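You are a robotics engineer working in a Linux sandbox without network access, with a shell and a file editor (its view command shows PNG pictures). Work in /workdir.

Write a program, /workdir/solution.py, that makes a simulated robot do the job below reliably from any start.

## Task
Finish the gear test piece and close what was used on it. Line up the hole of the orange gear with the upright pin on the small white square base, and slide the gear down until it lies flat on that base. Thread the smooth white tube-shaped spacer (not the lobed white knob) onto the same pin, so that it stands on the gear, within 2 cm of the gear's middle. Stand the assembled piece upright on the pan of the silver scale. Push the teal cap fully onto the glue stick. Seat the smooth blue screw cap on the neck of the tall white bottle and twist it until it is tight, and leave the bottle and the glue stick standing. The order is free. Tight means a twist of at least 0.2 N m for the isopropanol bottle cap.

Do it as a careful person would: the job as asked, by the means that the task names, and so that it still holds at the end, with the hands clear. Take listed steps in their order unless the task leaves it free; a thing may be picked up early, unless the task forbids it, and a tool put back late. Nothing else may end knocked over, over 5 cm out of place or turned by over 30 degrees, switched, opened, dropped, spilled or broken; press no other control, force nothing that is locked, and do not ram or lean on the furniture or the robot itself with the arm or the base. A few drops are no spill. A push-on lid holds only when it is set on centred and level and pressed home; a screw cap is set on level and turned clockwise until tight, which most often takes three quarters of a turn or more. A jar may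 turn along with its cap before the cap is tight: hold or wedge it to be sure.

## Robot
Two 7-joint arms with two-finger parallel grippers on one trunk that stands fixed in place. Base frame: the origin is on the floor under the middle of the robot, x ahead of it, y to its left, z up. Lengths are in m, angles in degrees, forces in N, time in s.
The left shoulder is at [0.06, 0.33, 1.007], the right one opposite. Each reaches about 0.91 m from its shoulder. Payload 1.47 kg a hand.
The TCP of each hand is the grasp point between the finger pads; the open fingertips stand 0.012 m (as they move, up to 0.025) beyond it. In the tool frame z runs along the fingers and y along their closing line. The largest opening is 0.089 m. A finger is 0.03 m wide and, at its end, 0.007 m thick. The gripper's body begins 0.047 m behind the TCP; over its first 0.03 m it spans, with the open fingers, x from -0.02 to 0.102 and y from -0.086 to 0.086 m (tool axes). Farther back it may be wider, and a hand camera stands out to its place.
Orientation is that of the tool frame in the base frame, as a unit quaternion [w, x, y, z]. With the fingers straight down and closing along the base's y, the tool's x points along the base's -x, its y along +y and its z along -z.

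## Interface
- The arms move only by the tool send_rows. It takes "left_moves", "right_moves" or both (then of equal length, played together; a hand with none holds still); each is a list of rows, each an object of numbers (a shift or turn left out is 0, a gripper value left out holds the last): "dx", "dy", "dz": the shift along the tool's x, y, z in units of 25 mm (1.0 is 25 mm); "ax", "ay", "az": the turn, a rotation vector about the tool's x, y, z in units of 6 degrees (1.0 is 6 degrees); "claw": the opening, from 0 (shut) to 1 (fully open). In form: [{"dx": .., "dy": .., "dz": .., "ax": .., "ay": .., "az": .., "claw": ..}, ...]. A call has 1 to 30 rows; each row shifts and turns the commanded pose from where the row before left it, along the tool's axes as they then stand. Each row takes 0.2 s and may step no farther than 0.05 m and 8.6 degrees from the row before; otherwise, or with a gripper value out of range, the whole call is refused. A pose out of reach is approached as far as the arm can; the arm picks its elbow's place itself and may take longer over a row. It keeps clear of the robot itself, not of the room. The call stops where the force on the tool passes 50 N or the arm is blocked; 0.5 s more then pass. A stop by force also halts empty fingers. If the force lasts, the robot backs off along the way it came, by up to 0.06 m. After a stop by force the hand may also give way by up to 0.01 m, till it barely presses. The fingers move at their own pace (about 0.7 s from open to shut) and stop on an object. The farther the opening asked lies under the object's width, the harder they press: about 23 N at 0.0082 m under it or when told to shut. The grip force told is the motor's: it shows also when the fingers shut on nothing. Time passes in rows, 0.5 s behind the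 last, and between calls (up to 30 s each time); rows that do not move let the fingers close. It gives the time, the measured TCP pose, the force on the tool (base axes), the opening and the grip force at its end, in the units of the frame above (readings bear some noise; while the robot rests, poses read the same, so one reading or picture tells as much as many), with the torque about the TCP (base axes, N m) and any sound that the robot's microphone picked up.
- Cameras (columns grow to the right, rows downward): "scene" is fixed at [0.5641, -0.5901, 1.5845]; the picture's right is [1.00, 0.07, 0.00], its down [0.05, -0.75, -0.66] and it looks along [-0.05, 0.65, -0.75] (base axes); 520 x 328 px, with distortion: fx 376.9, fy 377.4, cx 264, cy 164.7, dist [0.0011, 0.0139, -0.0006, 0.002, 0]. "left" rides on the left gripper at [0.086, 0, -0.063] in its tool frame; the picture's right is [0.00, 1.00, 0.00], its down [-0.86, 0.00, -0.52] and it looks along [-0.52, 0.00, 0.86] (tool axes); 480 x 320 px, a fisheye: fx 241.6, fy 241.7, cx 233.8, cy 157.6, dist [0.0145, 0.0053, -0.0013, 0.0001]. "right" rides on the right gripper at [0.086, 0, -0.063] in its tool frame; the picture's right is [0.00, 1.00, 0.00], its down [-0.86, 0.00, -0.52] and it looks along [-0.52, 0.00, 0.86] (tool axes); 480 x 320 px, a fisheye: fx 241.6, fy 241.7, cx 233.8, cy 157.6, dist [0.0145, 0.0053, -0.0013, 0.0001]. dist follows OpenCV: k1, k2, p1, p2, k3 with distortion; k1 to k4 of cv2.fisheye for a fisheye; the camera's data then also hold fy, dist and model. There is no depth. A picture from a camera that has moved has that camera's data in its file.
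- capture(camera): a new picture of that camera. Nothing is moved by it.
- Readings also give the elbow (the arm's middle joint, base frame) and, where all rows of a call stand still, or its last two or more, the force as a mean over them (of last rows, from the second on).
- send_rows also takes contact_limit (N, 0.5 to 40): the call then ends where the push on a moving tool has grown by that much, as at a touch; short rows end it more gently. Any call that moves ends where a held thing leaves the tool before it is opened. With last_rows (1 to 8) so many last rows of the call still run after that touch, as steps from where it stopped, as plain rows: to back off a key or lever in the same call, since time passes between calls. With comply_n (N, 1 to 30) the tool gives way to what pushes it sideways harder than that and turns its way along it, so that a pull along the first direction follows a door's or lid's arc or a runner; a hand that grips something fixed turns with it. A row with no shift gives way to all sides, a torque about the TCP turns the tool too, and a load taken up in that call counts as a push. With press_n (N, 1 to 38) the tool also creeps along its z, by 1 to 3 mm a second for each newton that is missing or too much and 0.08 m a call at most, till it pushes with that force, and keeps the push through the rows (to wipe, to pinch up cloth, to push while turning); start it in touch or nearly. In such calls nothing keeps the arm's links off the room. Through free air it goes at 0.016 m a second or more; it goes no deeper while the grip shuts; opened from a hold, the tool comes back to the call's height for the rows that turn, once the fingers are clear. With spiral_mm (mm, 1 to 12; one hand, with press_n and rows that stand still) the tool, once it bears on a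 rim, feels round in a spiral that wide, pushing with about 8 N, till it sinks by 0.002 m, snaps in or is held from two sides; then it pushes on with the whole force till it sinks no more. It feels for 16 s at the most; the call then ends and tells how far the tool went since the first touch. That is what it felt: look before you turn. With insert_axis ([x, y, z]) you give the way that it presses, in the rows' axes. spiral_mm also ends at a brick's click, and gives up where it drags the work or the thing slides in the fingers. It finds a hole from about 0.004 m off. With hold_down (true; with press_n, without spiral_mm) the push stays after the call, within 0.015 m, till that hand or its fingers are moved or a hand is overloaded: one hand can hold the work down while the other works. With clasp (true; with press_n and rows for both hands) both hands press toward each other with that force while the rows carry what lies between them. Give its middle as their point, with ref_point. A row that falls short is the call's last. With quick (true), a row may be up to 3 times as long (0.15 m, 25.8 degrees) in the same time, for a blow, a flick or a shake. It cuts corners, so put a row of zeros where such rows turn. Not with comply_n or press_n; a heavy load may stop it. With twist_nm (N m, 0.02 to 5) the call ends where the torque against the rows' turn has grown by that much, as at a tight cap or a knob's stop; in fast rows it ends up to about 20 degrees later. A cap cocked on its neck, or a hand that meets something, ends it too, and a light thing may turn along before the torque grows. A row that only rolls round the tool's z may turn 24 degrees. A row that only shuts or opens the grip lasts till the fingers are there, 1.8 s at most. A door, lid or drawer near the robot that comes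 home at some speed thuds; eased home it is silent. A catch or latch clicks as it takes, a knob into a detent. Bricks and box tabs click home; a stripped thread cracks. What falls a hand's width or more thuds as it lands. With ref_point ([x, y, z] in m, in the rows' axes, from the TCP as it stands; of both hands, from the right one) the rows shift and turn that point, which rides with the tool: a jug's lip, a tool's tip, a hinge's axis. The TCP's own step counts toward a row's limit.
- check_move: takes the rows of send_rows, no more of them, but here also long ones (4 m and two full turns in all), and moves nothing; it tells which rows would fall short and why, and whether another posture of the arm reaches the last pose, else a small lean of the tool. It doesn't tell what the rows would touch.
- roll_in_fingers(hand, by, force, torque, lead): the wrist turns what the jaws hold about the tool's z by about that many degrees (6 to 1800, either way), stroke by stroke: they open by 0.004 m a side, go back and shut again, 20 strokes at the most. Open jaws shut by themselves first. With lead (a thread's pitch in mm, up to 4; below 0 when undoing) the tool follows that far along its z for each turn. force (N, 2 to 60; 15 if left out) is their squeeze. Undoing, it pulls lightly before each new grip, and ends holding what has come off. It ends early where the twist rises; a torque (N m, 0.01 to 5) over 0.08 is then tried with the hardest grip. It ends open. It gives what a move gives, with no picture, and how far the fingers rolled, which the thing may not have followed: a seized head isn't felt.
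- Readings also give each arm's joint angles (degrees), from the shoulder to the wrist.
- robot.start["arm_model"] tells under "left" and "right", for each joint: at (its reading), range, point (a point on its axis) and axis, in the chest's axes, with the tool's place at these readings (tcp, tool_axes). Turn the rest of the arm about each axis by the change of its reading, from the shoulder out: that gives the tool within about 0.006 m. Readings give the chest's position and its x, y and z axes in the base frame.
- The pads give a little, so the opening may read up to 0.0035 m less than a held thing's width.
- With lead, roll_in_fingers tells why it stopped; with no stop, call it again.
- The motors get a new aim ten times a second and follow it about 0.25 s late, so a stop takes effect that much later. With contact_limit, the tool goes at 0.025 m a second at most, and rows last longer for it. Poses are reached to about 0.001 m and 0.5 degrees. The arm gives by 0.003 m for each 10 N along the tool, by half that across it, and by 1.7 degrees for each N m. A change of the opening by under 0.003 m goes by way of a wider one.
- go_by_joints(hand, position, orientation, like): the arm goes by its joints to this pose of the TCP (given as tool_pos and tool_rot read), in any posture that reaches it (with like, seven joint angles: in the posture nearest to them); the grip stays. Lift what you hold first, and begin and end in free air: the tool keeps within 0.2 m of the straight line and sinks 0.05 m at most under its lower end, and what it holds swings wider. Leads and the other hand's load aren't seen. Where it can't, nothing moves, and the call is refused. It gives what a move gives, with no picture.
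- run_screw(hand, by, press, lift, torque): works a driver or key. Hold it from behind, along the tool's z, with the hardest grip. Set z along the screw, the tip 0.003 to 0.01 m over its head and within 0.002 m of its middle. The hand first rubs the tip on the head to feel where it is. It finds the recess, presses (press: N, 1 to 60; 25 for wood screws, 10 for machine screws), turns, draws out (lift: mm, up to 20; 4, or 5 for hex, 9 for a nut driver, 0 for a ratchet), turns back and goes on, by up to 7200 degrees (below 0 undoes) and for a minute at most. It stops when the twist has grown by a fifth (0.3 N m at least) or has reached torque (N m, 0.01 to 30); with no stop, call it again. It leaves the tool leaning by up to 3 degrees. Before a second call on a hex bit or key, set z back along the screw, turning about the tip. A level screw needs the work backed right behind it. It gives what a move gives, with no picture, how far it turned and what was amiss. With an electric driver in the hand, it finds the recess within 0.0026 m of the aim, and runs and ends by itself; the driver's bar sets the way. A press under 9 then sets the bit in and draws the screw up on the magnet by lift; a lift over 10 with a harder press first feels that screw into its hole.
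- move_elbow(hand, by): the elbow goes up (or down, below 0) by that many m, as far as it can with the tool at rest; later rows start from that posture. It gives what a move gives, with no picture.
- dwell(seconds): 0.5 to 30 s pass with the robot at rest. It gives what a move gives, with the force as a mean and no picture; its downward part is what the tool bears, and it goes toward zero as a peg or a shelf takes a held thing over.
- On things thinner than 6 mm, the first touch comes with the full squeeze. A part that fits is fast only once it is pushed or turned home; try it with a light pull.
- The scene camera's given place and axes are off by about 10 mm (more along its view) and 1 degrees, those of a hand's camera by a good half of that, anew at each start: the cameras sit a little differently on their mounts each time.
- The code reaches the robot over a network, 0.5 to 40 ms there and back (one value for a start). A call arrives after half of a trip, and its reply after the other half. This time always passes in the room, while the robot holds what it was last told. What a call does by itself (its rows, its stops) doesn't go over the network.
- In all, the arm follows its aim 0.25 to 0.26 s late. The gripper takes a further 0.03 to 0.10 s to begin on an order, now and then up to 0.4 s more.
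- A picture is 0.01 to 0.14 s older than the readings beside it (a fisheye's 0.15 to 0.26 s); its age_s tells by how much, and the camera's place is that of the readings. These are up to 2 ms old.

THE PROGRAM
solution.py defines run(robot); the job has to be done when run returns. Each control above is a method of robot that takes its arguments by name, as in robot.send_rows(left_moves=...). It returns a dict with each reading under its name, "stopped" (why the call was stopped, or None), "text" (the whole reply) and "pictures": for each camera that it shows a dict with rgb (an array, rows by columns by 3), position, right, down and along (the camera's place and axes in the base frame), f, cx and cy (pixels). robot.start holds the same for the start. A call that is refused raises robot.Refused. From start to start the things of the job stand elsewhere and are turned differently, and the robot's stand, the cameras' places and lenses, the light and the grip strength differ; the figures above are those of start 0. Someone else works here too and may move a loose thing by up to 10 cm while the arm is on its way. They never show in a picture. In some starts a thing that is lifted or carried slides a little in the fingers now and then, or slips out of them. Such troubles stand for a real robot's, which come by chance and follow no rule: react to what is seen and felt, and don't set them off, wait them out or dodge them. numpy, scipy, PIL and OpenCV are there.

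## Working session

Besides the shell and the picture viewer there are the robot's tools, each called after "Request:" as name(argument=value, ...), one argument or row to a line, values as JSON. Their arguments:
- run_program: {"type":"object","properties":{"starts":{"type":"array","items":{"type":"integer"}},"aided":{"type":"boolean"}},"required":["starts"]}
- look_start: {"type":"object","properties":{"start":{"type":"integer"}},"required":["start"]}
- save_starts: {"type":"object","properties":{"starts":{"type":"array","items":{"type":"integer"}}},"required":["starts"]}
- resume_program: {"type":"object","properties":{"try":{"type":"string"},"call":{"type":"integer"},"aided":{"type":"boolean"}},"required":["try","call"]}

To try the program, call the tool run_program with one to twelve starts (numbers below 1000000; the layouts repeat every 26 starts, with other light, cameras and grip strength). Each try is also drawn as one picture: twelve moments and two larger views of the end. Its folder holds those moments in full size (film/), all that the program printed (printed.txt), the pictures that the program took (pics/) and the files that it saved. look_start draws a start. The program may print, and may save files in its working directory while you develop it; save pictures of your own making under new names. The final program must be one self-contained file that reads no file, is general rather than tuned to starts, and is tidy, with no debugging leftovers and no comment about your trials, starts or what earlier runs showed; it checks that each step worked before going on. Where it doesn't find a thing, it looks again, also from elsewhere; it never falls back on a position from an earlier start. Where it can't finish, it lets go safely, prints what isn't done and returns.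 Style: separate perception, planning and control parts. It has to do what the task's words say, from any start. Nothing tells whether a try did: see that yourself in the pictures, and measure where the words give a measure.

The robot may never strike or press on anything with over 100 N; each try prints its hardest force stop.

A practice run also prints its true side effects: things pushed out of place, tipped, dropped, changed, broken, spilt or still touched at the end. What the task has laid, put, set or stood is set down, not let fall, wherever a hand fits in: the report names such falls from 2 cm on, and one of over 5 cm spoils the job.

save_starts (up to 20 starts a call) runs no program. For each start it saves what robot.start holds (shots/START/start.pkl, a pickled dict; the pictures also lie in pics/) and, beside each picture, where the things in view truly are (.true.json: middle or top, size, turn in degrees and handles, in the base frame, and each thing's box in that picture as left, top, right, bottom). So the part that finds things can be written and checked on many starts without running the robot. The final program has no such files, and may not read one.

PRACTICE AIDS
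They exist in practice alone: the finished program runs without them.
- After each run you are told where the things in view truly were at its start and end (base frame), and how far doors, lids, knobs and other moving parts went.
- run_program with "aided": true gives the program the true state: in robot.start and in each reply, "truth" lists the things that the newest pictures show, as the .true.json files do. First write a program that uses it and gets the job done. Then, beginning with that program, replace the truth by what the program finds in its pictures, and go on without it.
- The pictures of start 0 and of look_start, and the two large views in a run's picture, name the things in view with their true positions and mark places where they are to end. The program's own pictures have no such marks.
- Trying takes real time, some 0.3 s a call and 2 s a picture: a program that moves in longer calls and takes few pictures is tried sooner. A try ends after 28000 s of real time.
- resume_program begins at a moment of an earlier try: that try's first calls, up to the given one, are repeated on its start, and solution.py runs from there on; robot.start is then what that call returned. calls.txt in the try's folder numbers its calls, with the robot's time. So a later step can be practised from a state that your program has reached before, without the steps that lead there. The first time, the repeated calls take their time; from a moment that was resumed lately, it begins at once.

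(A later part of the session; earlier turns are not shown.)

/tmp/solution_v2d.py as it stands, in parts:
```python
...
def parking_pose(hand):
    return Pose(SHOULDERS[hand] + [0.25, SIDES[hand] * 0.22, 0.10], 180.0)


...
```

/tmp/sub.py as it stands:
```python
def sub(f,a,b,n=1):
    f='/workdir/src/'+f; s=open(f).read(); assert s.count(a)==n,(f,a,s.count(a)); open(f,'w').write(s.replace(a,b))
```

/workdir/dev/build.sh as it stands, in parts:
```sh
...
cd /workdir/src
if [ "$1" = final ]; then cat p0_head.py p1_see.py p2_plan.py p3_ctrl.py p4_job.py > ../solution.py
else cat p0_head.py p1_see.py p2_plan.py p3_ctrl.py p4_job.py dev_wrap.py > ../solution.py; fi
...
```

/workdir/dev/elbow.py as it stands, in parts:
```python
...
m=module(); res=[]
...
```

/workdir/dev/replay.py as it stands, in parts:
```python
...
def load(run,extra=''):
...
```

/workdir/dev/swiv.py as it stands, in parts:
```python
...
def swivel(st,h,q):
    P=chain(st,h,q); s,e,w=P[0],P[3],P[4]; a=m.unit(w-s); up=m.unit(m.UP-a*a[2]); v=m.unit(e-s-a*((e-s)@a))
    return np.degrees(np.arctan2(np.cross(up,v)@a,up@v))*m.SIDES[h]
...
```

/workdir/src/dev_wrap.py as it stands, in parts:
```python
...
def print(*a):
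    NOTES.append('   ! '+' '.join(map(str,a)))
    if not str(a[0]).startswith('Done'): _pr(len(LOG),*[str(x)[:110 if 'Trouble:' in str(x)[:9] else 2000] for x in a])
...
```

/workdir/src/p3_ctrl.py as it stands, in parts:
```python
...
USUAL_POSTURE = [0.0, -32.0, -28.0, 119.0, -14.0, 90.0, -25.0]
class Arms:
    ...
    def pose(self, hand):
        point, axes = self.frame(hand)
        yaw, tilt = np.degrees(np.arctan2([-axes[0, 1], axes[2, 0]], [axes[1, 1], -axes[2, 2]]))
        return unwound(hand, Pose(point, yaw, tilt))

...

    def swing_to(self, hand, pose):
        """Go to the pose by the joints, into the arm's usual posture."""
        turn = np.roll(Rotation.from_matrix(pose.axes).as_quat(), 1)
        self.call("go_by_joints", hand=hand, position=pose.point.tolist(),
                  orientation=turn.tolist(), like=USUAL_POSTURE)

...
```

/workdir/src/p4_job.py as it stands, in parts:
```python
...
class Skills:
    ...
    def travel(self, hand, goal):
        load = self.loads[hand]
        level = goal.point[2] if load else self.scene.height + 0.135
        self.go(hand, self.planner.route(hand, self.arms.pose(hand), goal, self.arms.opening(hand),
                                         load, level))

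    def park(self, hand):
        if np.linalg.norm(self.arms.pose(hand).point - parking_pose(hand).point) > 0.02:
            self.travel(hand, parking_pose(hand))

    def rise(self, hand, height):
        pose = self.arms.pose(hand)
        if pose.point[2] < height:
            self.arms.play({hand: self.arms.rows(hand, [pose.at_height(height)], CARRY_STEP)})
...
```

View /tmp/ends052.png

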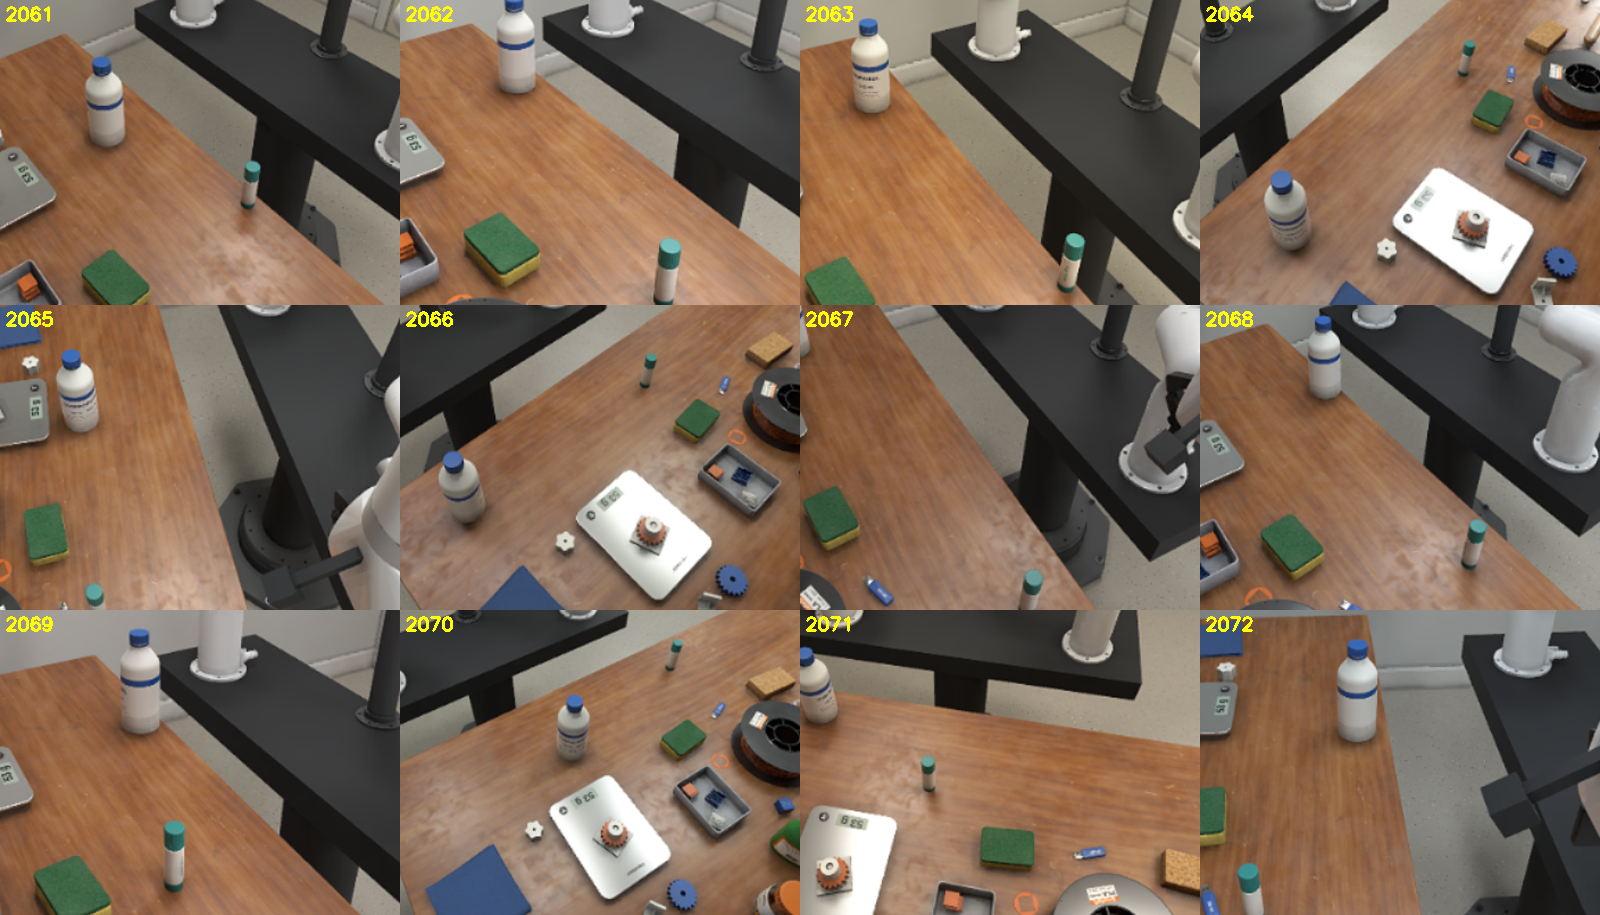

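View /tmp/ends053.png

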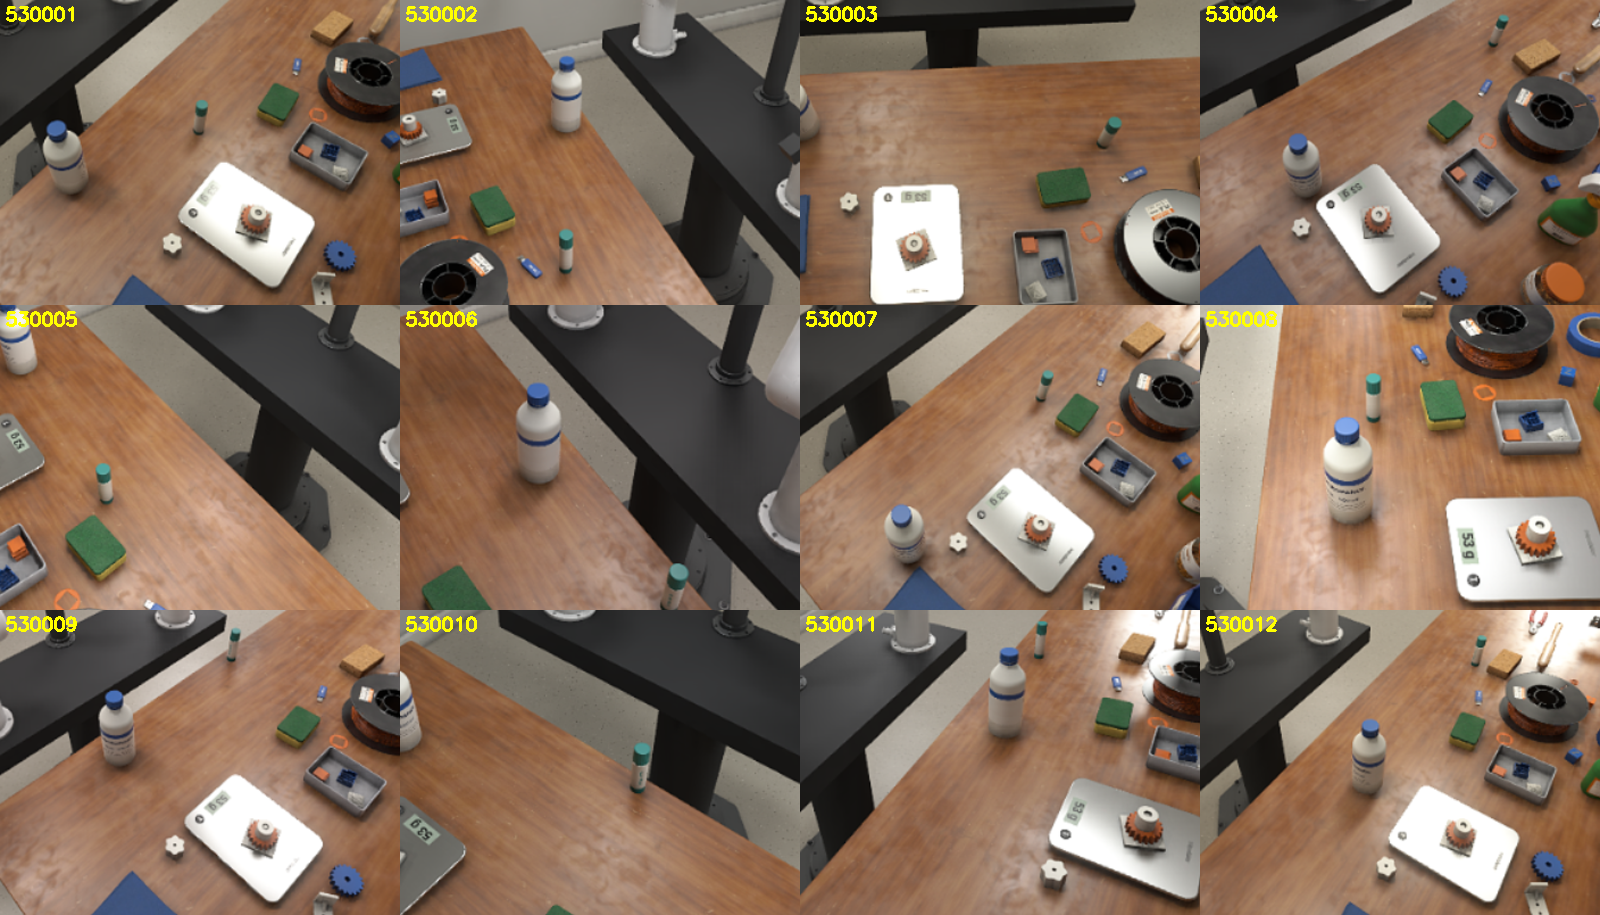

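```bash
cd /workdir/dev && OMP_NUM_THREADS=1 python elbow.py; OMP_NUM_THREADS=1 python swiv.py; cat el.py; cat ../src/dev_wrap.py
```

```text
[[0.06  0.33  1.007]
 [0.06  0.33  1.007]
 [0.016 0.455 1.268]
 [0.053 0.426 1.289]
 [0.312 0.193 1.337]
 [0.312 0.193 1.337]
 [0.366 0.139 1.24 ]
 [0.365 0.139 1.09 ]] [0.0558, 0.4241, 1.2923]
103
((np.float64(0.071), 84, 'right', 1.0372, '_boc2/release/set_opening'), 0.9827, '040_start1126')
((np.float64(0.098), 115, 'right', 1.1965, 'fetch/pick/grip'), 1.1163, '034_start2018')
((np.float64(0.098), 126, 'right', 1.2011, 'finish_piece/fetch/pick'), 1.0989, '041_start1134')
((np.float64(0.099), 129, 'right', 1.1998, 'finish_piece/fetch/pick'), 1.0984, '031_start1056')
((np.float64(0.1), 121, 'right', 1.2017, 'fetch/pick/grip'), 1.1162, '027_start1030')
((np.float64(0.111), 44, 'right', 1.2786, 'bring_over_carrier/fetch/pick'), 1.1456, '042_start1143')
((np.float64(0.113), 126, 'right', 1.1891, 'finish_piece/fetch/pick'), 1.105, '031_start210')
((np.float64(0.115), 301, 'right', 1.0916, 'set_down/release/set_opening'), 1.0916, '029_start1047')
[0.9827   0.984924 1.05926  1.09865  1.1335  ]
3510
to park 571 swivel before [-116.  -69.    1.   36.   69.] after [-152. -115.  -32.   19.   48.] J1 [-154. -135.    7.  103.  108.] elbow [1.02 1.09 1.27]
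from park 329 swivel before [-151.  -71.  -25.   16.   22.] after [-120.  -42.   -0.   26.   71.] J1 [-106.   -8.   26.  145.  175.] elbow [1.02 1.16 1.25]
work 2610 swivel before [-120.  -35.    0.   34.  174.] after [-116.  -35.    0.   35.  174.] J1 [-157.  -43.   24.  106.  175.] elbow [0.99 1.15 1.27]
-60 15 [-15.   8.  31.] [42. 57. 76.]
-50 30 [-4. 11. 26.] [28. 38. 68.]
-40 63 [-7.  4. 16.] [14. 33. 61.]
-30 99 [-57.  -1.  12.] [ 4. 23. 63.]
-20 60 [-17.  -3.   5.] [-9. 14. 31.]
-10 13 [-20.  -4.  14.] [-32.  -7.  20.]
0 2 [-12.  -9.  -7.] [-25. -23. -21.]
10 12 [-43.  37.  70.] [-10.  67. 173.]
20 6 [26. 40. 71.] [68. 79. 98.]
from elbow import *
run=glob.glob('/workdir/runs/*'+sys.argv[1])[-1]; st,L=pickle.load(open(run+'/log.pkl','rb')); h=sys.argv[2]
for i,(n,k,r,s) in enumerate(L):
    if int(sys.argv[3])<=i+1<=int(sys.argv[4]) and (h+'_moves' in k and len(k[h+'_moves'])>3 or k.get('hand')==h):
        q=R.from_quat(np.roll(r[h+'_tool_rot'],-1)).as_matrix(); y,t=np.degrees(np.arctan2([-q[0,1],q[2,0]],[q[1,1],-q[2,2]])); p=np.array(r[h+'_tool_pos'])
        print(i+1,'/'.join(s[-4:-1])[-26:],(p*1e3).round().astype(int),'sp',round(m.spin(h,m.Pose(p,y))),'t',round(t),'el',round(r[h+'_elbow'][2],2),np.round(r[h+'_joint angles']).astype(int))

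# ---- development wrapper
import pickle as _pk, traceback as _tb, sys as _sys
np.set_printoptions(precision=2,suppress=True,linewidth=200)
TN={'printed gear':'gear','printed spacer':'spacer','printed test axle':'axle','glue stick':'glue stick','glue stick cap':'glue cap','isopropanol bottle':'bottle','isopropanol bottle cap':'bottle cap','kitchen scale pan':'scale'}
TRUE={}; ROBOT=[]; LOG=[]; NOTES=[]
def note(*a,loud=False):
    NOTES.append('   # '+' '.join(map(str,a)))
    if loud: _pr(len(LOG),*a)
def _truth(r):
    t=r.get('truth') or []
    for x in (t if isinstance(t,list) else t['things']):
        if x['name'] in TN and not(x['name']=='printed gear' and (x['size'][0]<.045 or x['centre'][0]>.84)): TRUE[TN[x['name']]]=x
class _Spy:
    def __init__(s,r): s.r=r; s.start=r.start; s.Refused=r.Refused; _truth(r.start)
    def __getattr__(s,n):
        def f(**k):
            fr=_sys._getframe(1); st=[]
            while fr: st.append(fr.f_code.co_name); fr=fr.f_back
            st=[x for x in st[::-1] if x not in('call','play','<lambda>','<listcomp>','<module>')]; st=st[st.index('_main')+2:] if '_main' in st else st
            r=getattr(s.r,n)(**k); _truth(r); LOG.append((n,k,r,st))
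            hs=[h for h in HANDS if h+'_moves' in k]
            line=f"{len(LOG)} {n} {'/'.join(st)} "+str({a:b for a,b in k.items() if 'moves' not in a} or '')
            if n=='send_rows':
                for h in hs: line+=f" | {h[0]} t{r['clock']} {r[h+'_tool_pos']} F{r[h+'_force']} Tz{r[h+'_wrist_torque'][2]} w{r[h+'_width']} j7 {r[h+'_joint angles'][6]}"
                line+=f" {r.get('heard') or ''} {r['stopped'] or ''}"
            if n=='check_move': line+=r['text'][:300]
            if n!='dwell' or 'twist' in st: NOTES.append(line+(str([r[h+'_wrist_torque'] for h in HANDS]) if n=='dwell' else ''))
            return r
        return f
_ml=measure_load
def measure_load(load,view):
    n=_ml(load,view); t=TRUE.get(load.name); raw=_ml(replace(load,seen=None),view).seen
    tt=((np.r_[t['centre'][:2],t['foot_top_z'][0]]-view.tool_point)@view.tool_axes-load.foot)*1e3 if t else ''
    note('in hand',load.name,'first' if load.seen is None else 'later',None if raw is None else (raw-(load.foot if load.seen is None else load.seen))*1e3,'true',tt,loud=raw is None or (load.seen is not None and n.foot is not load.foot))
    return n
_me=measure
def measure(look,foot,views,reach,covers=()):
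    name=[k for k in LOOKS if LOOKS[k].rings is look.rings][0]
    p,q=_me(look,foot,views,reach,covers); note('measure',name,len(views),f'q {q:.2f}',(p.foot*1e3).round(1),(p.foot-foot)[:2]*1e3,loud=reach==.008 and q<.5)
    return p,q
_fa=Scene.find_askew
def _fa2(s,n,v,a,at):
    r=_fa(s,n,v,a,at); t=TRUE.get(n)
    note('askew',n,r and ((r.middle*1e3).round(),round(r.yaw),r.lean),t and (t['centre'],t.get('tilt'),t['yaw']),loud=True); return r
Scene.find_askew=_fa2
_pa=patchiness
def patchiness(c,m,o,v):
    r=_pa(c,m,o,v); note('patchy',c,round(r,3),loud=o[2]>.5 and .075<r<.2); return r
_pr=print
def print(*a):
    NOTES.append('   ! '+' '.join(map(str,a)))
    if not str(a[0]).startswith('Done'): _pr(len(LOG),*[str(x)[:110 if 'Trouble:' in str(x)[:9] else 2000] for x in a])
_real=run
def _main(r): _real(r)
def run(robot):
    spy=_Spy(robot); ROBOT.append(spy)
    try: _main(spy)
    except Exception: print(_tb.format_exc()[-900:])
    finally:
        _pk.dump((robot.start,LOG),open('log.pkl','wb')); open('notes.txt','w').write('\n'.join(NOTES)+'\n')
```

```bash
cd /workdir/dev && cat > parked.py <<'E'
from swiv import *
rows=[]
for f in sorted(glob.glob('/workdir/runs/0[2-9]*/log.pkl')):
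    run=os.path.dirname(f)
    if int(os.path.basename(run)[:3])<int(sys.argv[1]): continue
    st,L=pickle.load(open(f,'rb')); prev=st
    for i,(n,k,r,s) in enumerate(L):
        if 'left_joint angles' not in r: continue
        for h in m.HANDS:
            if h+'_moves' in k and 'park' in s and np.linalg.norm(np.array(r[h+'_tool_pos'])-m.parking_pose(h).point)<.02:
                rows.append((swivel(st,h,r[h+'_joint angles']),*r[h+'_joint angles'],'withdraw' in s,h=='left'))
A=np.array(rows,float); print(len(A))
np.set_printoptions(suppress=True,linewidth=200)
for w in (0,1):
  B=A[A[:,8]==w]
  for lo in range(-160,60,15):
    C=B[(B[:,0]>=lo)&(B[:,0]<lo+15)]
    if len(C): print(w,lo,len(C),np.median(C[:,1:8],0).round(),C[:,1].min().round(),C[:,1].max().round(), 'left',C[:,9].sum())
E
OMP_NUM_THREADS=1 python parked.py 26; grep -n "_boc2" /tmp/inj*.py /workdir/dev/*.sh /workdir/dev/*.py | head -3
```

```text
581
0 -160 17 [101. -96. -20. 107. -62. 158.  43.] 100.0 102.0 left 17.0
0 -145 5 [ 91. -92. -27. 109. -61. 149.  36.] 88.0 94.0 left 5.0
0 -130 3 [ 76. -84. -36. 111. -56. 135.  26.] 75.0 84.0 left 3.0
0 -115 5 [ 66. -77. -40. 113. -51. 127.  19.] 64.0 74.0 left 5.0
0 -100 9 [ 57. -69. -44. 114. -46. 117.  12.] 53.0 62.0 left 8.0
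0 -85 25 [ 46. -58. -45. 115. -41. 110.   5.] -137.0 52.0 left 17.0
0 -70 40 [ 34. -50. -44. 117. -34. 102.  -4.] -148.0 42.0 left 20.0
0 -55 76 [ 20. -42. -40. 118. -28.  96. -11.] -154.0 31.0 left 24.0
0 -40 118 [ 10. -36. -34. 119. -20.  92. -20.] -2.0 16.0 left 50.0
0 -25 130 [-10. -31. -22. 120. -11.  89. -29.] -24.0 -1.0 left 56.0
0 -10 29 [-36. -28.  -4. 120.  -2.  88. -40.] -48.0 -24.0 left 19.0
0 5 23 [ 107.   31. -157.  120.   11.   89.  -53.] -62.0 108.0 left 7.0
0 20 9 [ 104.   31. -156.  120.   12.   89.  -55.] 102.0 106.0 left 7.0
1 -160 4 [101. -96. -20. 107. -62. 158.  43.] 100.0 102.0 left 4.0
1 -115 1 [ 73. -82. -37. 113. -55. 132.  24.] 73.0 73.0 left 0.0
1 -100 2 [ 57. -69. -44. 115. -47. 117.  11.] 53.0 60.0 left 0.0
1 -85 7 [ 44. -57. -45. 116. -40. 108.   2.] -136.0 52.0 left 1.0
1 -70 8 [ 37. -52. -45. 117. -35. 103.  -3.] 31.0 41.0 left 1.0
1 -55 7 [ 28. -46. -42. 118. -29.  98.  -9.] 17.0 31.0 left 2.0
1 -40 19 [  6. -35. -32. 119. -18.  91. -22.] -1.0 16.0 left 2.0
1 -25 30 [-12. -30. -21. 120. -10.  89. -30.] -24.0 -1.0 left 6.0
1 -10 8 [-38. -28.  -3. 120.  -1.  88. -40.] -42.0 -27.0 left 2.0
1 5 3 [ 107.   31. -158.  120.   11.   89.  -53.] 106.0 107.0 left 0.0
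1 20 1 [ 105.   31. -156.  119.   12.   89.  -54.] 105.0 105.0 left 1.0
1 35 2 [  75.   42. -139.  118.   26.   95.  -69.] 73.0 78.0 left 0.0
/tmp/inj4.py:4:def _boc2(self,part,usable=lambda h:True):
/tmp/inj4.py:19:Job.bring_over_carrier=_boc2
```

```bash
cd /workdir/dev && cat > parked2.py <<'E'
from swiv import *
rows=[]
for f in sorted(glob.glob('/workdir/runs/0[2-9]*/log.pkl')):
    run=os.path.dirname(f)
    if int(os.path.basename(run)[:3])<int(sys.argv[1]): continue
    st,L=pickle.load(open(f,'rb'))
    for h in m.HANDS:
        cur=None
        for i,(n,k,r,s) in enumerate(L):
            if 'left_joint angles' not in r or not(h+'_moves' in k or k.get('hand')==h): continue
            q=np.array(r[h+'_joint angles'])
            if np.linalg.norm(np.array(r[h+'_tool_pos'])-m.parking_pose(h).point)<.02:
                if cur and cur[-1]: rows.append(cur)
                cur=[swivel(st,h,q),*q,0,9,0]
            elif cur and 'hold_bottle' not in s and 'free_bottle' not in s and 'stand_up' not in s:
                cur[8]=max(cur[8],abs(q[0])); cur[9]=min(cur[9],r[h+'_elbow'][2]); cur[10]+=1
        if cur and cur[-1]: rows.append(cur)
A=np.array(rows,float); A=A[A[:,10]>3]; print(len(A))
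np.set_printoptions(suppress=True,linewidth=200)
for lo in range(-160,60,15):
    C=A[(A[:,0]>=lo)&(A[:,0]<lo+15)]
    if len(C): print(lo,len(C),np.median(C[:,1:8],0).round(),'max|J1|',np.percentile(C[:,8],[50,90,100]).round(),'n>160',(C[:,8]>160).sum(),'elbow',np.percentile(C[:,9],[0,10,50]).round(2))
d=np.abs(A[:,1:8]-m.USUAL_POSTURE).max(1)
for t in (20,25,30,40,50): print(t,(d>t).mean().round(2),(A[d<=t,8]>160).sum(),A[d<=t,9].min())
E
OMP_NUM_THREADS=1 python parked2.py 26
```

```text
353
-160 16 [101. -96. -20. 107. -62. 158.  43.] max|J1| [154. 164. 167.] n>160 3 elbow [0.98 0.98 0.99]
-145 4 [ 92. -92. -27. 109. -61. 149.  35.] max|J1| [154. 161. 164.] n>160 1 elbow [0.99 0.99 0.99]
-130 3 [ 76. -84. -36. 111. -56. 135.  26.] max|J1| [141. 146. 147.] n>160 0 elbow [1.01 1.02 1.04]
-115 5 [ 66. -77. -40. 113. -51. 127.  19.] max|J1| [148. 157. 158.] n>160 0 elbow [1.05 1.05 1.1 ]
-100 7 [ 58. -71. -43. 114. -48. 119.  13.] max|J1| [132. 153. 153.] n>160 0 elbow [1.08 1.09 1.11]
-85 15 [ 48. -61. -45. 116. -41. 110.   5.] max|J1| [122. 156. 175.] n>160 1 elbow [1.05 1.15 1.17]
-70 22 [ 33. -49. -44. 117. -33. 101.  -5.] max|J1| [106. 156. 175.] n>160 1 elbow [1.02 1.16 1.22]
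-55 51 [ 18. -41. -39. 118. -28.  97. -11.] max|J1| [ 78. 155. 176.] n>160 1 elbow [1.05 1.1  1.18]
-40 78 [ 10. -36. -34. 119. -20.  92. -20.] max|J1| [ 42.  94. 176.] n>160 2 elbow [1.07 1.12 1.19]
-25 120 [ -7. -31. -24. 120. -12.  89. -28.] max|J1| [ 29.  59. 143.] n>160 0 elbow [1.01 1.13 1.21]
-10 16 [-35. -28.  -4. 120.  -2.  88. -39.] max|J1| [ 32.  73. 137.] n>160 0 elbow [1.04 1.14 1.21]
5 8 [ 107.   30. -157.  120.   11.   89.  -54.] max|J1| [144. 173. 176.] n>160 2 elbow [1.02 1.05 1.16]
20 8 [ 104.   31. -156.  120.   12.   89.  -55.] max|J1| [ 90. 145. 148.] n>160 0 elbow [1.06 1.12 1.15]
20 0.43 2 1.0139
25 0.37 3 1.0139
30 0.33 3 1.0139
40 0.27 3 1.0139
50 0.22 5 1.0139
```

```bash
cd /workdir && python - <<'E'
import sys; sys.path.insert(0,'/tmp')
from sub import sub
sub('p3_ctrl.py','''    def swing_to(self, hand, pose):
''','''    def has_drifted(self, hand):
        """Whether a parked arm's elbow has wandered far from its usual place."""
        return np.abs(np.subtract(self.readings[f"{hand}_joint angles"], USUAL_POSTURE)).max() > 30

    def swing_to(self, hand, pose):
''')
sub('p4_job.py','''    def park(self, hand):
        if np.linalg.norm(self.arms.pose(hand).point - parking_pose(hand).point) > 0.02:
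            self.travel(hand, parking_pose(hand))
''','''    def park(self, hand):
        """Take the hand out of the way, and an empty hand's arm back into its usual posture."""
        if np.linalg.norm(self.arms.pose(hand).point - parking_pose(hand).point) > 0.02:
            self.travel(hand, parking_pose(hand))
            if not self.loads[hand] and self.arms.has_drifted(hand):
                self.arms.swing_to(hand, parking_pose(hand))
''')
E
dev/build.sh; awk 'length>100' src/p[0-4]*.py
```

```text
2052 ../solution.py
    axes = Rotation.from_matrix(np.array([picture[k] for k in ("right","down","along")]).T).as_matrix() @ CAMERA_AXES.T
TN={'printed gear':'gear','printed spacer':'spacer','printed test axle':'axle','glue stick':'glue stick','glue stick cap':'glue cap','isopropanol bottle':'bottle','isopropanol bottle cap':'bottle cap','kitchen scale pan':'scale'}
        return np.min([level_distance(p,s.pan+[x,y,0])-r for x,y,r in((-.098,-.13,.02),(-.108,.29,.05),(-.133,.44,.03),(-.123,.62,.06),(.022,.47,.1))],axis=0)
    def spots(s,m): return np.array([(s.pan[0]+x,s.pan[1]+y,.76) for x in np.arange(-.42+m,-.1,.01) for y in np.arange(-.25,.6,.01)])
        note('in hand',load.name,(f-load.foot)*1e3,TRUE[load.name]['tilt'],loud=np.linalg.norm(f-load.foot)>.002)
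```

Request:
run_program(
  starts=[530013,530014,530015,530016,530017,530018,530019,530020,530021,530022,530023,530024],
)

```text
start 530013: the program ran to its end; ended at 371 s after 277 calls; force stops 0; side effects: none; picture: runs/057_start530013/film.png
truly, at the start (base frame, m): printed gear middle [0.423, 0.166, 0.768], turned 164.0 degrees; test axle foot top [0.529, 0.194, 0.767], turned -167.0 degrees; printed spacer middle [0.487, 0.024, 0.772], turned -154.0 degrees; printed test axle middle [0.529, 0.194, 0.782], turned -167.0 degrees; kitchen scale pan top [0.808, -0.1, 0.778], turned -90.0 degrees; glue stick middle [0.615, 0.402, 0.803], turned 127.0 degrees; isopropanol bottle middle [0.606, 0.068, 0.851], turned -7.0 degrees; glue stick cap middle [0.5, 0.28, 0.774], turned -90.0 degrees; isopropanol bottle cap middle [0.55, -0.2, 0.768], turned -90.0 degrees; usb stick middle [0.675, 0.34, 0.764], turned -70.0 degrees; sponge middle [0.7, 0.19, 0.776]
truly, at the end (base frame, m): printed gear middle [0.809, -0.099, 0.794], turned 174.0 degrees; test axle foot top [0.809, -0.099, 0.785], turned -160.0 degrees; printed spacer middle [0.81, -0.098, 0.814], turned -136.0 degrees; printed test axle middle [0.809, -0.099, 0.8], turned -160.0 degrees; kitchen scale pan top [0.808, -0.1, 0.778], turned -90.0 degrees; glue stick middle [0.617, 0.402, 0.803], turned 127.0 degrees; isopropanol bottle middle [0.611, 0.066, 0.851], turned -29.0 degrees; glue stick cap middle [0.617, 0.402, 0.842], turned -70.0 degrees
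truly, parts that move: kitchen scale tare button slides from 0 (shut) to 2 (open) mm: -0 at the start, -0 to -0 on the way, -0 at the end
207 in hand bottle cap later [ 0.04 -0.01  8.02] true

start 530014: the program ran to its end; ended at 365 s after 266 calls; force stops 0; side effects: none; picture: runs/057_start530014/film.png
truly, at the start (base frame, m): printed gear middle [0.586, 0.338, 0.768], turned 48.0 degrees; test axle foot top [0.608, 0.24, 0.767], turned 79.0 degrees; printed spacer middle [0.453, -0.016, 0.772], turned -115.0 degrees; printed test axle middle [0.608, 0.24, 0.782], turned 79.0 degrees; kitchen scale pan top [0.808, -0.15, 0.778], turned -90.0 degrees; glue stick middle [0.421, 0.057, 0.803], turned 123.0 degrees; isopropanol bottle middle [0.584, -0.008, 0.851], turned 64.0 degrees; isopropanol bottle cap middle [0.55, -0.25, 0.768], turned -90.0 degrees; glue stick cap middle [0.5, 0.23, 0.774], turned -90.0 degrees
truly, at the end (base frame, m): printed gear middle [0.799, -0.149, 0.794], turned -142.0 degrees; test axle foot top [0.798, -0.15, 0.785], turned -170.0 degrees; printed spacer middle [0.799, -0.151, 0.814], turned 57.0 degrees; printed test axle middle [0.798, -0.15, 0.8], turned -170.0 degrees; kitchen scale pan top [0.808, -0.15, 0.778], turned -90.0 degrees; glue stick middle [0.421, 0.057, 0.803], turned 123.0 degrees; isopropanol bottle middle [0.585, -0.008, 0.851], turned 54.0 degrees
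truly, parts that move: kitchen scale tare button slides from 0 (shut) to 2 (open) mm: -0 at the start, -0 to -0 on the way, -0 at the end

start 530015: the program ran to its end; ended at 368 s after 261 calls; force stops 0; side effects: none; picture: runs/057_start530015/film.png
truly, at the start (base frame, m): printed gear middle [0.357, -0.059, 0.768], turned 46.0 degrees; test axle foot top [0.363, 0.187, 0.767], turned 150.0 degrees; printed spacer middle [0.336, 0.017, 0.772], turned 40.0 degrees; printed test axle middle [0.363, 0.187, 0.782], turned 150.0 degrees; kitchen scale pan top [0.708, -0.1, 0.778], turned -90.0 degrees; glue stick middle [0.443, 0.156, 0.803], turned -55.0 degrees; isopropanol bottle middle [0.384, -0.254, 0.851], turned -177.0 degrees; isopropanol bottle cap middle [0.45, -0.2, 0.768], turned -90.0 degrees; kitchen scale tare button middle [0.604, -0.155, 0.779], slid to -0.0 (shut 0.0, open 0.002); printed knob middle [0.61, -0.23, 0.772], turned 12.0 degrees; glue stick cap middle [0.4, 0.28, 0.774], turned -90.0 degrees; kitchen scale middle [0.69, -0.1, 0.769], turned -90.0 degrees; sponge middle [0.6, 0.19, 0.776]; cleaning cloth middle [0.665, -0.385, 0.763], its own corners [[0.584, -0.314, 0.761], [0.583, -0.32, 0.763], [0.588, -0.319, 0.764], [0.591, -0.316, 0.766]], 27% lying open
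truly, at the end (base frame, m): printed gear middle [0.707, -0.098, 0.794], turned -133.0 degrees; test axle foot top [0.707, -0.099, 0.785], turned 20.0 degrees; printed spacer middle [0.708, -0.1, 0.814], turned -100.0 degrees; printed test axle middle [0.707, -0.099, 0.8], turned 20.0 degrees; kitchen scale pan top [0.708, -0.1, 0.778], turned -90.0 degrees; glue stick middle [0.444, 0.156, 0.803], turned -55.0 degrees; isopropanol bottle middle [0.389, -0.255, 0.851], turned 157.0 degrees; isopropanol bottle cap middle [0.389, -0.255, 0.939], turned 70.0 degrees; sanding block middle [0.585, 0.52, 0.775], turned -95.0 degrees
truly, parts that move: kitchen scale tare button slides from 0 (shut) to 2 (open) mm: -0 at the start, -0 to -0 on the way, -0 at the end

start 530016: the program ran to its end; ended at 350 s after 252 calls; force stops 0; side effects: none; picture: runs/057_start530016/film.png
truly, at the start (base frame, m): printed gear middle [0.314, 0.218, 0.768], turned 77.0 degrees; test axle foot top [0.369, -0.002, 0.767], turned 164.0 degrees; printed spacer middle [0.375, -0.147, 0.772], turned -66.0 degrees; printed test axle middle [0.369, -0.002, 0.782], turned 164.0 degrees; kitchen scale pan top [0.708, -0.1, 0.778], turned -90.0 degrees; glue stick middle [0.465, 0.281, 0.803], turned 130.0 degrees; isopropanol bottle middle [0.505, 0.074, 0.851], turned 135.0 degrees; glue stick cap middle [0.4, 0.28, 0.774], turned -90.0 degrees; sponge middle [0.6, 0.19, 0.776]; isopropanol bottle cap middle [0.45, -0.2, 0.768], turned -90.0 degrees; usb stick middle [0.575, 0.34, 0.764], turned -70.0 degrees; kitchen scale tare button middle [0.604, -0.155, 0.779], slid to -0.0 (shut 0.0, open 0.002); peeled brim middle [0.685, 0.235, 0.76],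 turned -162.0 degrees; printed knob middle [0.61, -0.23, 0.772], turned 12.0 degrees; slipped failed print middle [0.71, 0.112, 0.774], turned -90.0 degrees
truly, at the end (base frame, m): printed gear middle [0.708, -0.099, 0.794], turned -6.0 degrees; test axle foot top [0.709, -0.1, 0.785], turned 110.0 degrees; printed spacer middle [0.709, -0.1, 0.814], turned -90.0 degrees; printed test axle middle [0.709, -0.1, 0.8], turned 110.0 degrees; kitchen scale pan top [0.708, -0.1, 0.778], turned -90.0 degrees; glue stick middle [0.466, 0.28, 0.803], turned 130.0 degrees; isopropanol bottle middle [0.508, 0.076, 0.851], turned 105.0 degrees; glue stick cap middle [0.466, 0.28, 0.842], turned -140.0 degrees; sanding block middle [0.585, 0.52, 0.775], turned -95.0 degrees
truly, parts that move: kitchen scale tare button slides from 0 (shut) to 2 (open) mm: -0 at the start, -0 to -0 on the way, -0 at the end; top pedestal drawer slides from 0 (shut) to 455 (open) mm: 0 at the start, 0 to 0 on the way, 0 at the end
105 Trouble: the move was stopped: stopped in row 25 (right hand): the held thing left the tool; the commanded pos

start 530017: the program ran to its end; ended at 402 s after 297 calls; force stops 0; side effects: none; picture: runs/057_start530017/film.png
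truly, at the start (base frame, m): printed gear middle [0.497, 0.416, 0.768], turned 60.0 degrees; test axle foot top [0.503, 0.179, 0.767], turned 168.0 degrees; printed spacer middle [0.601, 0.244, 0.772], turned -96.0 degrees; printed test axle middle [0.503, 0.179, 0.782], turned 168.0 degrees; kitchen scale pan top [0.808, -0.05, 0.778], turned -90.0 degrees; glue stick middle [0.416, 0.241, 0.803], turned 43.0 degrees; isopropanol bottle middle [0.519, -0.059, 0.851], turned 49.0 degrees; glue stick cap middle [0.5, 0.33, 0.774], turned -90.0 degrees; isopropanol bottle cap middle [0.55, -0.15, 0.768], turned -90.0 degrees; usb stick middle [0.675, 0.39, 0.764], turned -70.0 degrees; sponge middle [0.7, 0.24, 0.776]; kitchen scale tare button middle [0.704, -0.105, 0.779], slid to -0.0 (shut 0.0, open 0.002)
truly, at the end (base frame, m): printed gear middle [0.807, -0.05, 0.794], turned 108.0 degrees; test axle foot top [0.807, -0.05, 0.785], turned -160.0 degrees; printed spacer middle [0.808, -0.051, 0.814], turned -81.0 degrees; printed test axle middle [0.807, -0.05, 0.8], turned -160.0 degrees; kitchen scale pan top [0.808, -0.05, 0.778], turned -90.0 degrees; glue stick middle [0.416, 0.241, 0.803], turned 43.0 degrees; isopropanol bottle middle [0.521, -0.059, 0.851], turned 32.0 degrees; glue stick cap middle [0.416, 0.241, 0.842], turned -100.0 degrees
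truly, parts that move: kitchen scale tare button slides from 0 (shut) to 2 (open) mm: -0 at the start, -0 to -0 on the way, -0 at the end
114 Trouble: the move was stopped: stopped in row 10 (right hand): the held thing left the tool; the commanded pos

start 530018: the program ran to its end; ended at 334 s after 246 calls; force stops 0; side effects: none; picture: runs/057_start530018/film.png
truly, at the start (base frame, m): printed gear middle [0.368, 0.149, 0.768], turned -73.0 degrees; test axle foot top [0.491, 0.086, 0.767], turned -77.0 degrees; printed spacer middle [0.594, -0.053, 0.772], turned 19.0 degrees; printed test axle middle [0.491, 0.086, 0.782], turned -77.0 degrees; kitchen scale pan top [0.758, -0.1, 0.778], turned -90.0 degrees; glue stick middle [0.516, 0.366, 0.803], turned 64.0 degrees; isopropanol bottle middle [0.397, -0.188, 0.851], turned -21.0 degrees; isopropanol bottle cap middle [0.5, -0.2, 0.768], turned -90.0 degrees; glue stick cap middle [0.45, 0.28, 0.774], turned -90.0 degrees; kitchen scale tare button middle [0.654, -0.155, 0.779], slid to -0.0 (shut 0.0, open 0.002)
truly, at the end (base frame, m): printed gear middle [0.758, -0.1, 0.794], turned -65.0 degrees; test axle foot top [0.758, -0.1, 0.785], turned -70.0 degrees; printed spacer middle [0.757, -0.1, 0.814], turned 81.0 degrees; printed test axle middle [0.758, -0.1, 0.8], turned -70.0 degrees; kitchen scale pan top [0.758, -0.1, 0.778], turned -90.0 degrees; glue stick middle [0.517, 0.367, 0.803], turned 64.0 degrees; isopropanol bottle middle [0.404, -0.189, 0.851], turned -39.0 degrees; glue stick cap middle [0.517, 0.367, 0.842], turned -90.0 degrees; isopropanol bottle cap middle [0.404, -0.189, 0.939], turned -124.0 degrees
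truly, parts that move: kitchen scale tare button slides from 0 (shut) to 2 (open) mm: -0 at the start, -0 to -0 on the way, -0 at the end

start 530019: the program ran to its end; ended at 342 s after 248 calls; force stops 0; side effects: none; picture: runs/057_start530019/film.png
truly, at the start (base frame, m): printed gear middle [0.476, 0.055, 0.768], turned 52.0 degrees; test axle foot top [0.577, -0.087, 0.767], turned -180.0 degrees; printed spacer middle [0.444, -0.098, 0.772], turned 84.0 degrees; printed test axle middle [0.577, -0.087, 0.782], turned -180.0 degrees; kitchen scale pan top [0.758, -0.1, 0.778], turned -90.0 degrees; glue stick middle [0.356, 0.316, 0.803], turned 117.0 degrees; isopropanol bottle middle [0.421, -0.222, 0.851], turned 130.0 degrees; glue stick cap middle [0.45, 0.28, 0.774], turned -90.0 degrees; isopropanol bottle cap middle [0.5, -0.2, 0.768], turned -90.0 degrees; sponge middle [0.65, 0.19, 0.776]; usb stick middle [0.625, 0.34, 0.764], turned -70.0 degrees; kitchen scale tare button middle [0.654, -0.155, 0.779], slid to -0.0 (shut 0.0, open 0.002)
truly, at the end (base frame, m): printed gear middle [0.757, -0.099, 0.794], turned 108.0 degrees; test axle foot top [0.757, -0.099, 0.785], turned -160.0 degrees; printed spacer middle [0.757, -0.099, 0.814], turned 155.0 degrees; printed test axle middle [0.757, -0.099, 0.8], turned -160.0 degrees; kitchen scale pan top [0.758, -0.1, 0.778], turned -90.0 degrees; glue stick middle [0.357, 0.316, 0.803], turned 117.0 degrees; isopropanol bottle middle [0.425, -0.224, 0.851], turned 114.0 degrees; glue stick cap middle [0.357, 0.316, 0.842], turned -70.0 degrees; isopropanol bottle cap middle [0.425, -0.224, 0.939], turned 121.0 degrees
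truly, parts that move: kitchen scale tare button slides from 0 (shut) to 2 (open) mm: -0 at the start, -0 to -0 on the way, -0 at the end

start 530020: the program ran to its end; ended at 352 s after 259 calls; force stops 0; side effects: none; picture: runs/057_start530020/film.png
truly, at the start (base frame, m): printed gear middle [0.466, -0.018, 0.768], turned -25.0 degrees; test axle foot top [0.572, 0.039, 0.767], turned 95.0 degrees; printed spacer middle [0.403, 0.17, 0.772], turned -49.0 degrees; printed test axle middle [0.572, 0.039, 0.782], turned 95.0 degrees; kitchen scale pan top [0.758, -0.1, 0.778], turned -90.0 degrees; glue stick middle [0.528, 0.274, 0.803], turned 171.0 degrees; isopropanol bottle middle [0.495, -0.309, 0.851], turned 74.0 degrees; isopropanol bottle cap middle [0.5, -0.2, 0.768], turned -90.0 degrees; glue stick cap middle [0.45, 0.28, 0.774], turned -90.0 degrees; kitchen scale tare button middle [0.654, -0.155, 0.779], slid to -0.0 (shut 0.0, open 0.002); sponge middle [0.65, 0.19, 0.776]; printed knob middle [0.66, -0.23, 0.772], turned 12.0 degrees
truly, at the end (base frame, m): printed gear middle [0.758, -0.098, 0.794], turned -38.0 degrees; test axle foot top [0.758, -0.099, 0.785], turned 110.0 degrees; printed spacer middle [0.758, -0.098, 0.814], turned -44.0 degrees; printed test axle middle [0.758, -0.099, 0.8], turned 110.0 degrees; kitchen scale pan top [0.758, -0.1, 0.778], turned -90.0 degrees; glue stick middle [0.529, 0.274, 0.803], turned 171.0 degrees; isopropanol bottle middle [0.492, -0.31, 0.851], turned 50.0 degrees; isopropanol bottle cap middle [0.492, -0.31, 0.939], turned 33.0 degrees; glue stick cap middle [0.529, 0.274, 0.842], turned -60.0 degrees
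truly, parts that move: kitchen scale tare button slides from 0 (shut) to 2 (open) mm: -0 at the start, -0 to -0 on the way, -0 at the end

start 530021: the program ran to its end; ended at 324 s after 241 calls; force stops 0; side effects: none; picture: runs/057_start530021/film.png
truly, at the start (base frame, m): printed gear middle [0.525, 0.127, 0.768], turned 131.0 degrees; test axle foot top [0.394, 0.179, 0.767], turned -61.0 degrees; printed spacer middle [0.376, -0.154, 0.772], turned 91.0 degrees; printed test axle middle [0.394, 0.179, 0.782], turned -61.0 degrees; kitchen scale pan top [0.758, -0.05, 0.778], turned -90.0 degrees; glue stick middle [0.575, 0.388, 0.803], turned 87.0 degrees; isopropanol bottle middle [0.561, -0.014, 0.851], turned -143.0 degrees; glue stick cap middle [0.45, 0.33, 0.774], turned -90.0 degrees; sponge middle [0.65, 0.24, 0.776]; isopropanol bottle cap middle [0.5, -0.15, 0.768], turned -90.0 degrees; usb stick middle [0.625, 0.39, 0.764], turned -70.0 degrees
truly, at the end (base frame, m): printed gear middle [0.758, -0.051, 0.794], turned 128.0 degrees; test axle foot top [0.757, -0.051, 0.785], turned -70.0 degrees; printed spacer middle [0.757, -0.051, 0.814], turned 121.0 degrees; printed test axle middle [0.757, -0.051, 0.8], turned -70.0 degrees; kitchen scale pan top [0.758, -0.05, 0.778], turned -90.0 degrees; glue stick middle [0.576, 0.387, 0.803], turned 87.0 degrees; isopropanol bottle middle [0.563, -0.015, 0.851], turned -174.0 degrees; glue stick cap middle [0.576, 0.387, 0.842], turned -79.0 degrees
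truly, parts that move: kitchen scale tare button slides from 0 (shut) to 2 (open) mm: -0 at the start, -0 to -0 on the way, -0 at the end

start 530022: the program ran to its end; ended at 320 s after 233 calls; force stops 0; side effects: none; picture: runs/057_start530022/film.png
truly, at the start (base frame, m): printed gear middle [0.409, 0.099, 0.768], turned -30.0 degrees; test axle foot top [0.537, 0.051, 0.767], turned 148.0 degrees; printed spacer middle [0.43, -0.047, 0.772], turned -50.0 degrees; printed test axle middle [0.537, 0.051, 0.782], turned 148.0 degrees; kitchen scale pan top [0.758, -0.05, 0.778], turned -90.0 degrees; glue stick middle [0.49, 0.249, 0.803], turned 175.0 degrees; isopropanol bottle middle [0.468, -0.273, 0.851], turned -134.0 degrees; glue stick cap middle [0.45, 0.33, 0.774], turned -90.0 degrees; isopropanol bottle cap middle [0.5, -0.15, 0.768], turned -90.0 degrees; sponge middle [0.65, 0.24, 0.776]; usb stick middle [0.625, 0.39, 0.764], turned -70.0 degrees; kitchen scale tare button middle [0.654, -0.105, 0.779], slid to -0.0 (shut 0.0, open 0.002)
truly, at the end (base frame, m): printed gear middle [0.757, -0.051, 0.794], turned -62.0 degrees; test axle foot top [0.757, -0.051, 0.785], turned 110.0 degrees; printed spacer middle [0.758, -0.051, 0.814], turned -89.0 degrees; printed test axle middle [0.757, -0.051, 0.8], turned 110.0 degrees; kitchen scale pan top [0.758, -0.05, 0.778], turned -90.0 degrees; glue stick middle [0.49, 0.249, 0.803], turned 175.0 degrees; isopropanol bottle middle [0.468, -0.272, 0.851], turned -161.0 degrees; isopropanol bottle cap middle [0.468, -0.272, 0.939], turned 51.0 degrees; glue stick cap middle [0.49, 0.249, 0.842], turned -80.0 degrees
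truly, parts that move: kitchen scale tare button slides from 0 (shut) to 2 (open) mm: -0 at the start, -0 to -0 on the way, -0 at the end

start 530023: the program ran to its end; ended at 334 s after 247 calls; force stops 0; side effects: none; picture: runs/057_start530023/film.png
truly, at the start (base frame, m): printed gear middle [0.361, 0.372, 0.768], turned -99.0 degrees; test axle foot top [0.412, 0.011, 0.767], turned -147.0 degrees; printed spacer middle [0.504, 0.091, 0.772], turned -138.0 degrees; printed test axle middle [0.412, 0.011, 0.782], turned -147.0 degrees; kitchen scale pan top [0.758, -0.1, 0.778], turned -90.0 degrees; glue stick middle [0.434, 0.465, 0.803], turned -13.0 degrees; isopropanol bottle middle [0.582, -0.308, 0.851], turned 96.0 degrees; isopropanol bottle cap middle [0.5, -0.2, 0.768], turned -90.0 degrees; kitchen scale tare button middle [0.654, -0.155, 0.779], slid to -0.0 (shut 0.0, open 0.002); glue stick cap middle [0.45, 0.28, 0.774], turned -90.0 degrees; printed knob middle [0.66, -0.23, 0.772], turned 12.0 degrees
truly, at the end (base frame, m): printed gear middle [0.758, -0.097, 0.794], turned -162.0 degrees; test axle foot top [0.757, -0.098, 0.785], turned -160.0 degrees; printed spacer middle [0.756, -0.098, 0.814], turned -161.0 degrees; printed test axle middle [0.757, -0.098, 0.8], turned -160.0 degrees; kitchen scale pan top [0.758, -0.1, 0.778], turned -90.0 degrees; glue stick middle [0.435, 0.465, 0.803], turned -13.0 degrees; isopropanol bottle middle [0.582, -0.308, 0.851], turned 72.0 degrees; glue stick cap middle [0.435, 0.465, 0.842], turned -60.0 degrees; isopropanol bottle cap middle [0.582, -0.308, 0.939], turned -28.0 degrees
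truly, parts that move: kitchen scale tare button slides from 0 (shut) to 2 (open) mm: -0 at the start, -0 to -0 on the way, -0 at the end; filament dryer key slides from 0 (shut) to 3 (open) mm: -0 at the start, -0 to -0 on the way, -0 at the end
88 in hand spacer later [-0.05  0.17 -1.62] true

start 530024: the program ran to its end; ended at 343 s after 249 calls; force stops 0; side effects: none; picture: runs/057_start530024/film.png
truly, at the start (base frame, m): printed gear middle [0.546, 0.399, 0.768], turned -155.0 degrees; test axle foot top [0.555, 0.106, 0.767], turned -146.0 degrees; printed spacer middle [0.441, 0.02, 0.772], turned 153.0 degrees; printed test axle middle [0.555, 0.106, 0.782], turned -146.0 degrees; kitchen scale pan top [0.758, -0.05, 0.778], turned -90.0 degrees; glue stick middle [0.424, 0.419, 0.803], turned 65.0 degrees; isopropanol bottle middle [0.37, -0.098, 0.851], turned -2.0 degrees; glue stick cap middle [0.45, 0.33, 0.774], turned -90.0 degrees; isopropanol bottle cap middle [0.5, -0.15, 0.768], turned -90.0 degrees; kitchen scale tare button middle [0.654, -0.105, 0.779], slid to -0.0 (shut 0.0, open 0.002); printed knob middle [0.66, -0.18, 0.772], turned 12.0 degrees
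truly, at the end (base frame, m): printed gear middle [0.757, -0.049, 0.794], turned 174.0 degrees; test axle foot top [0.757, -0.05, 0.785], turned -160.0 degrees; printed spacer middle [0.756, -0.049, 0.814], turned 160.0 degrees; printed test axle middle [0.757, -0.05, 0.8], turned -160.0 degrees; kitchen scale pan top [0.758, -0.05, 0.778], turned -90.0 degrees; glue stick middle [0.425, 0.419, 0.803], turned 65.0 degrees; isopropanol bottle middle [0.371, -0.097, 0.851], turned -21.0 degrees; glue stick cap middle [0.425, 0.419, 0.842], turned -150.0 degrees
truly, parts that move: kitchen scale tare button slides from 0 (shut) to 2 (open) mm: -0 at the start, -0 to -0 on the way, -0 at the end; top pedestal drawer slides from 0 (shut) to 455 (open) mm: 0 at the start, 0 to 0 on the way, 0 at the end
40 measure gear 1 q 0.01 [551.4 390.2 759.9] [ 5.84 -7.66]
```

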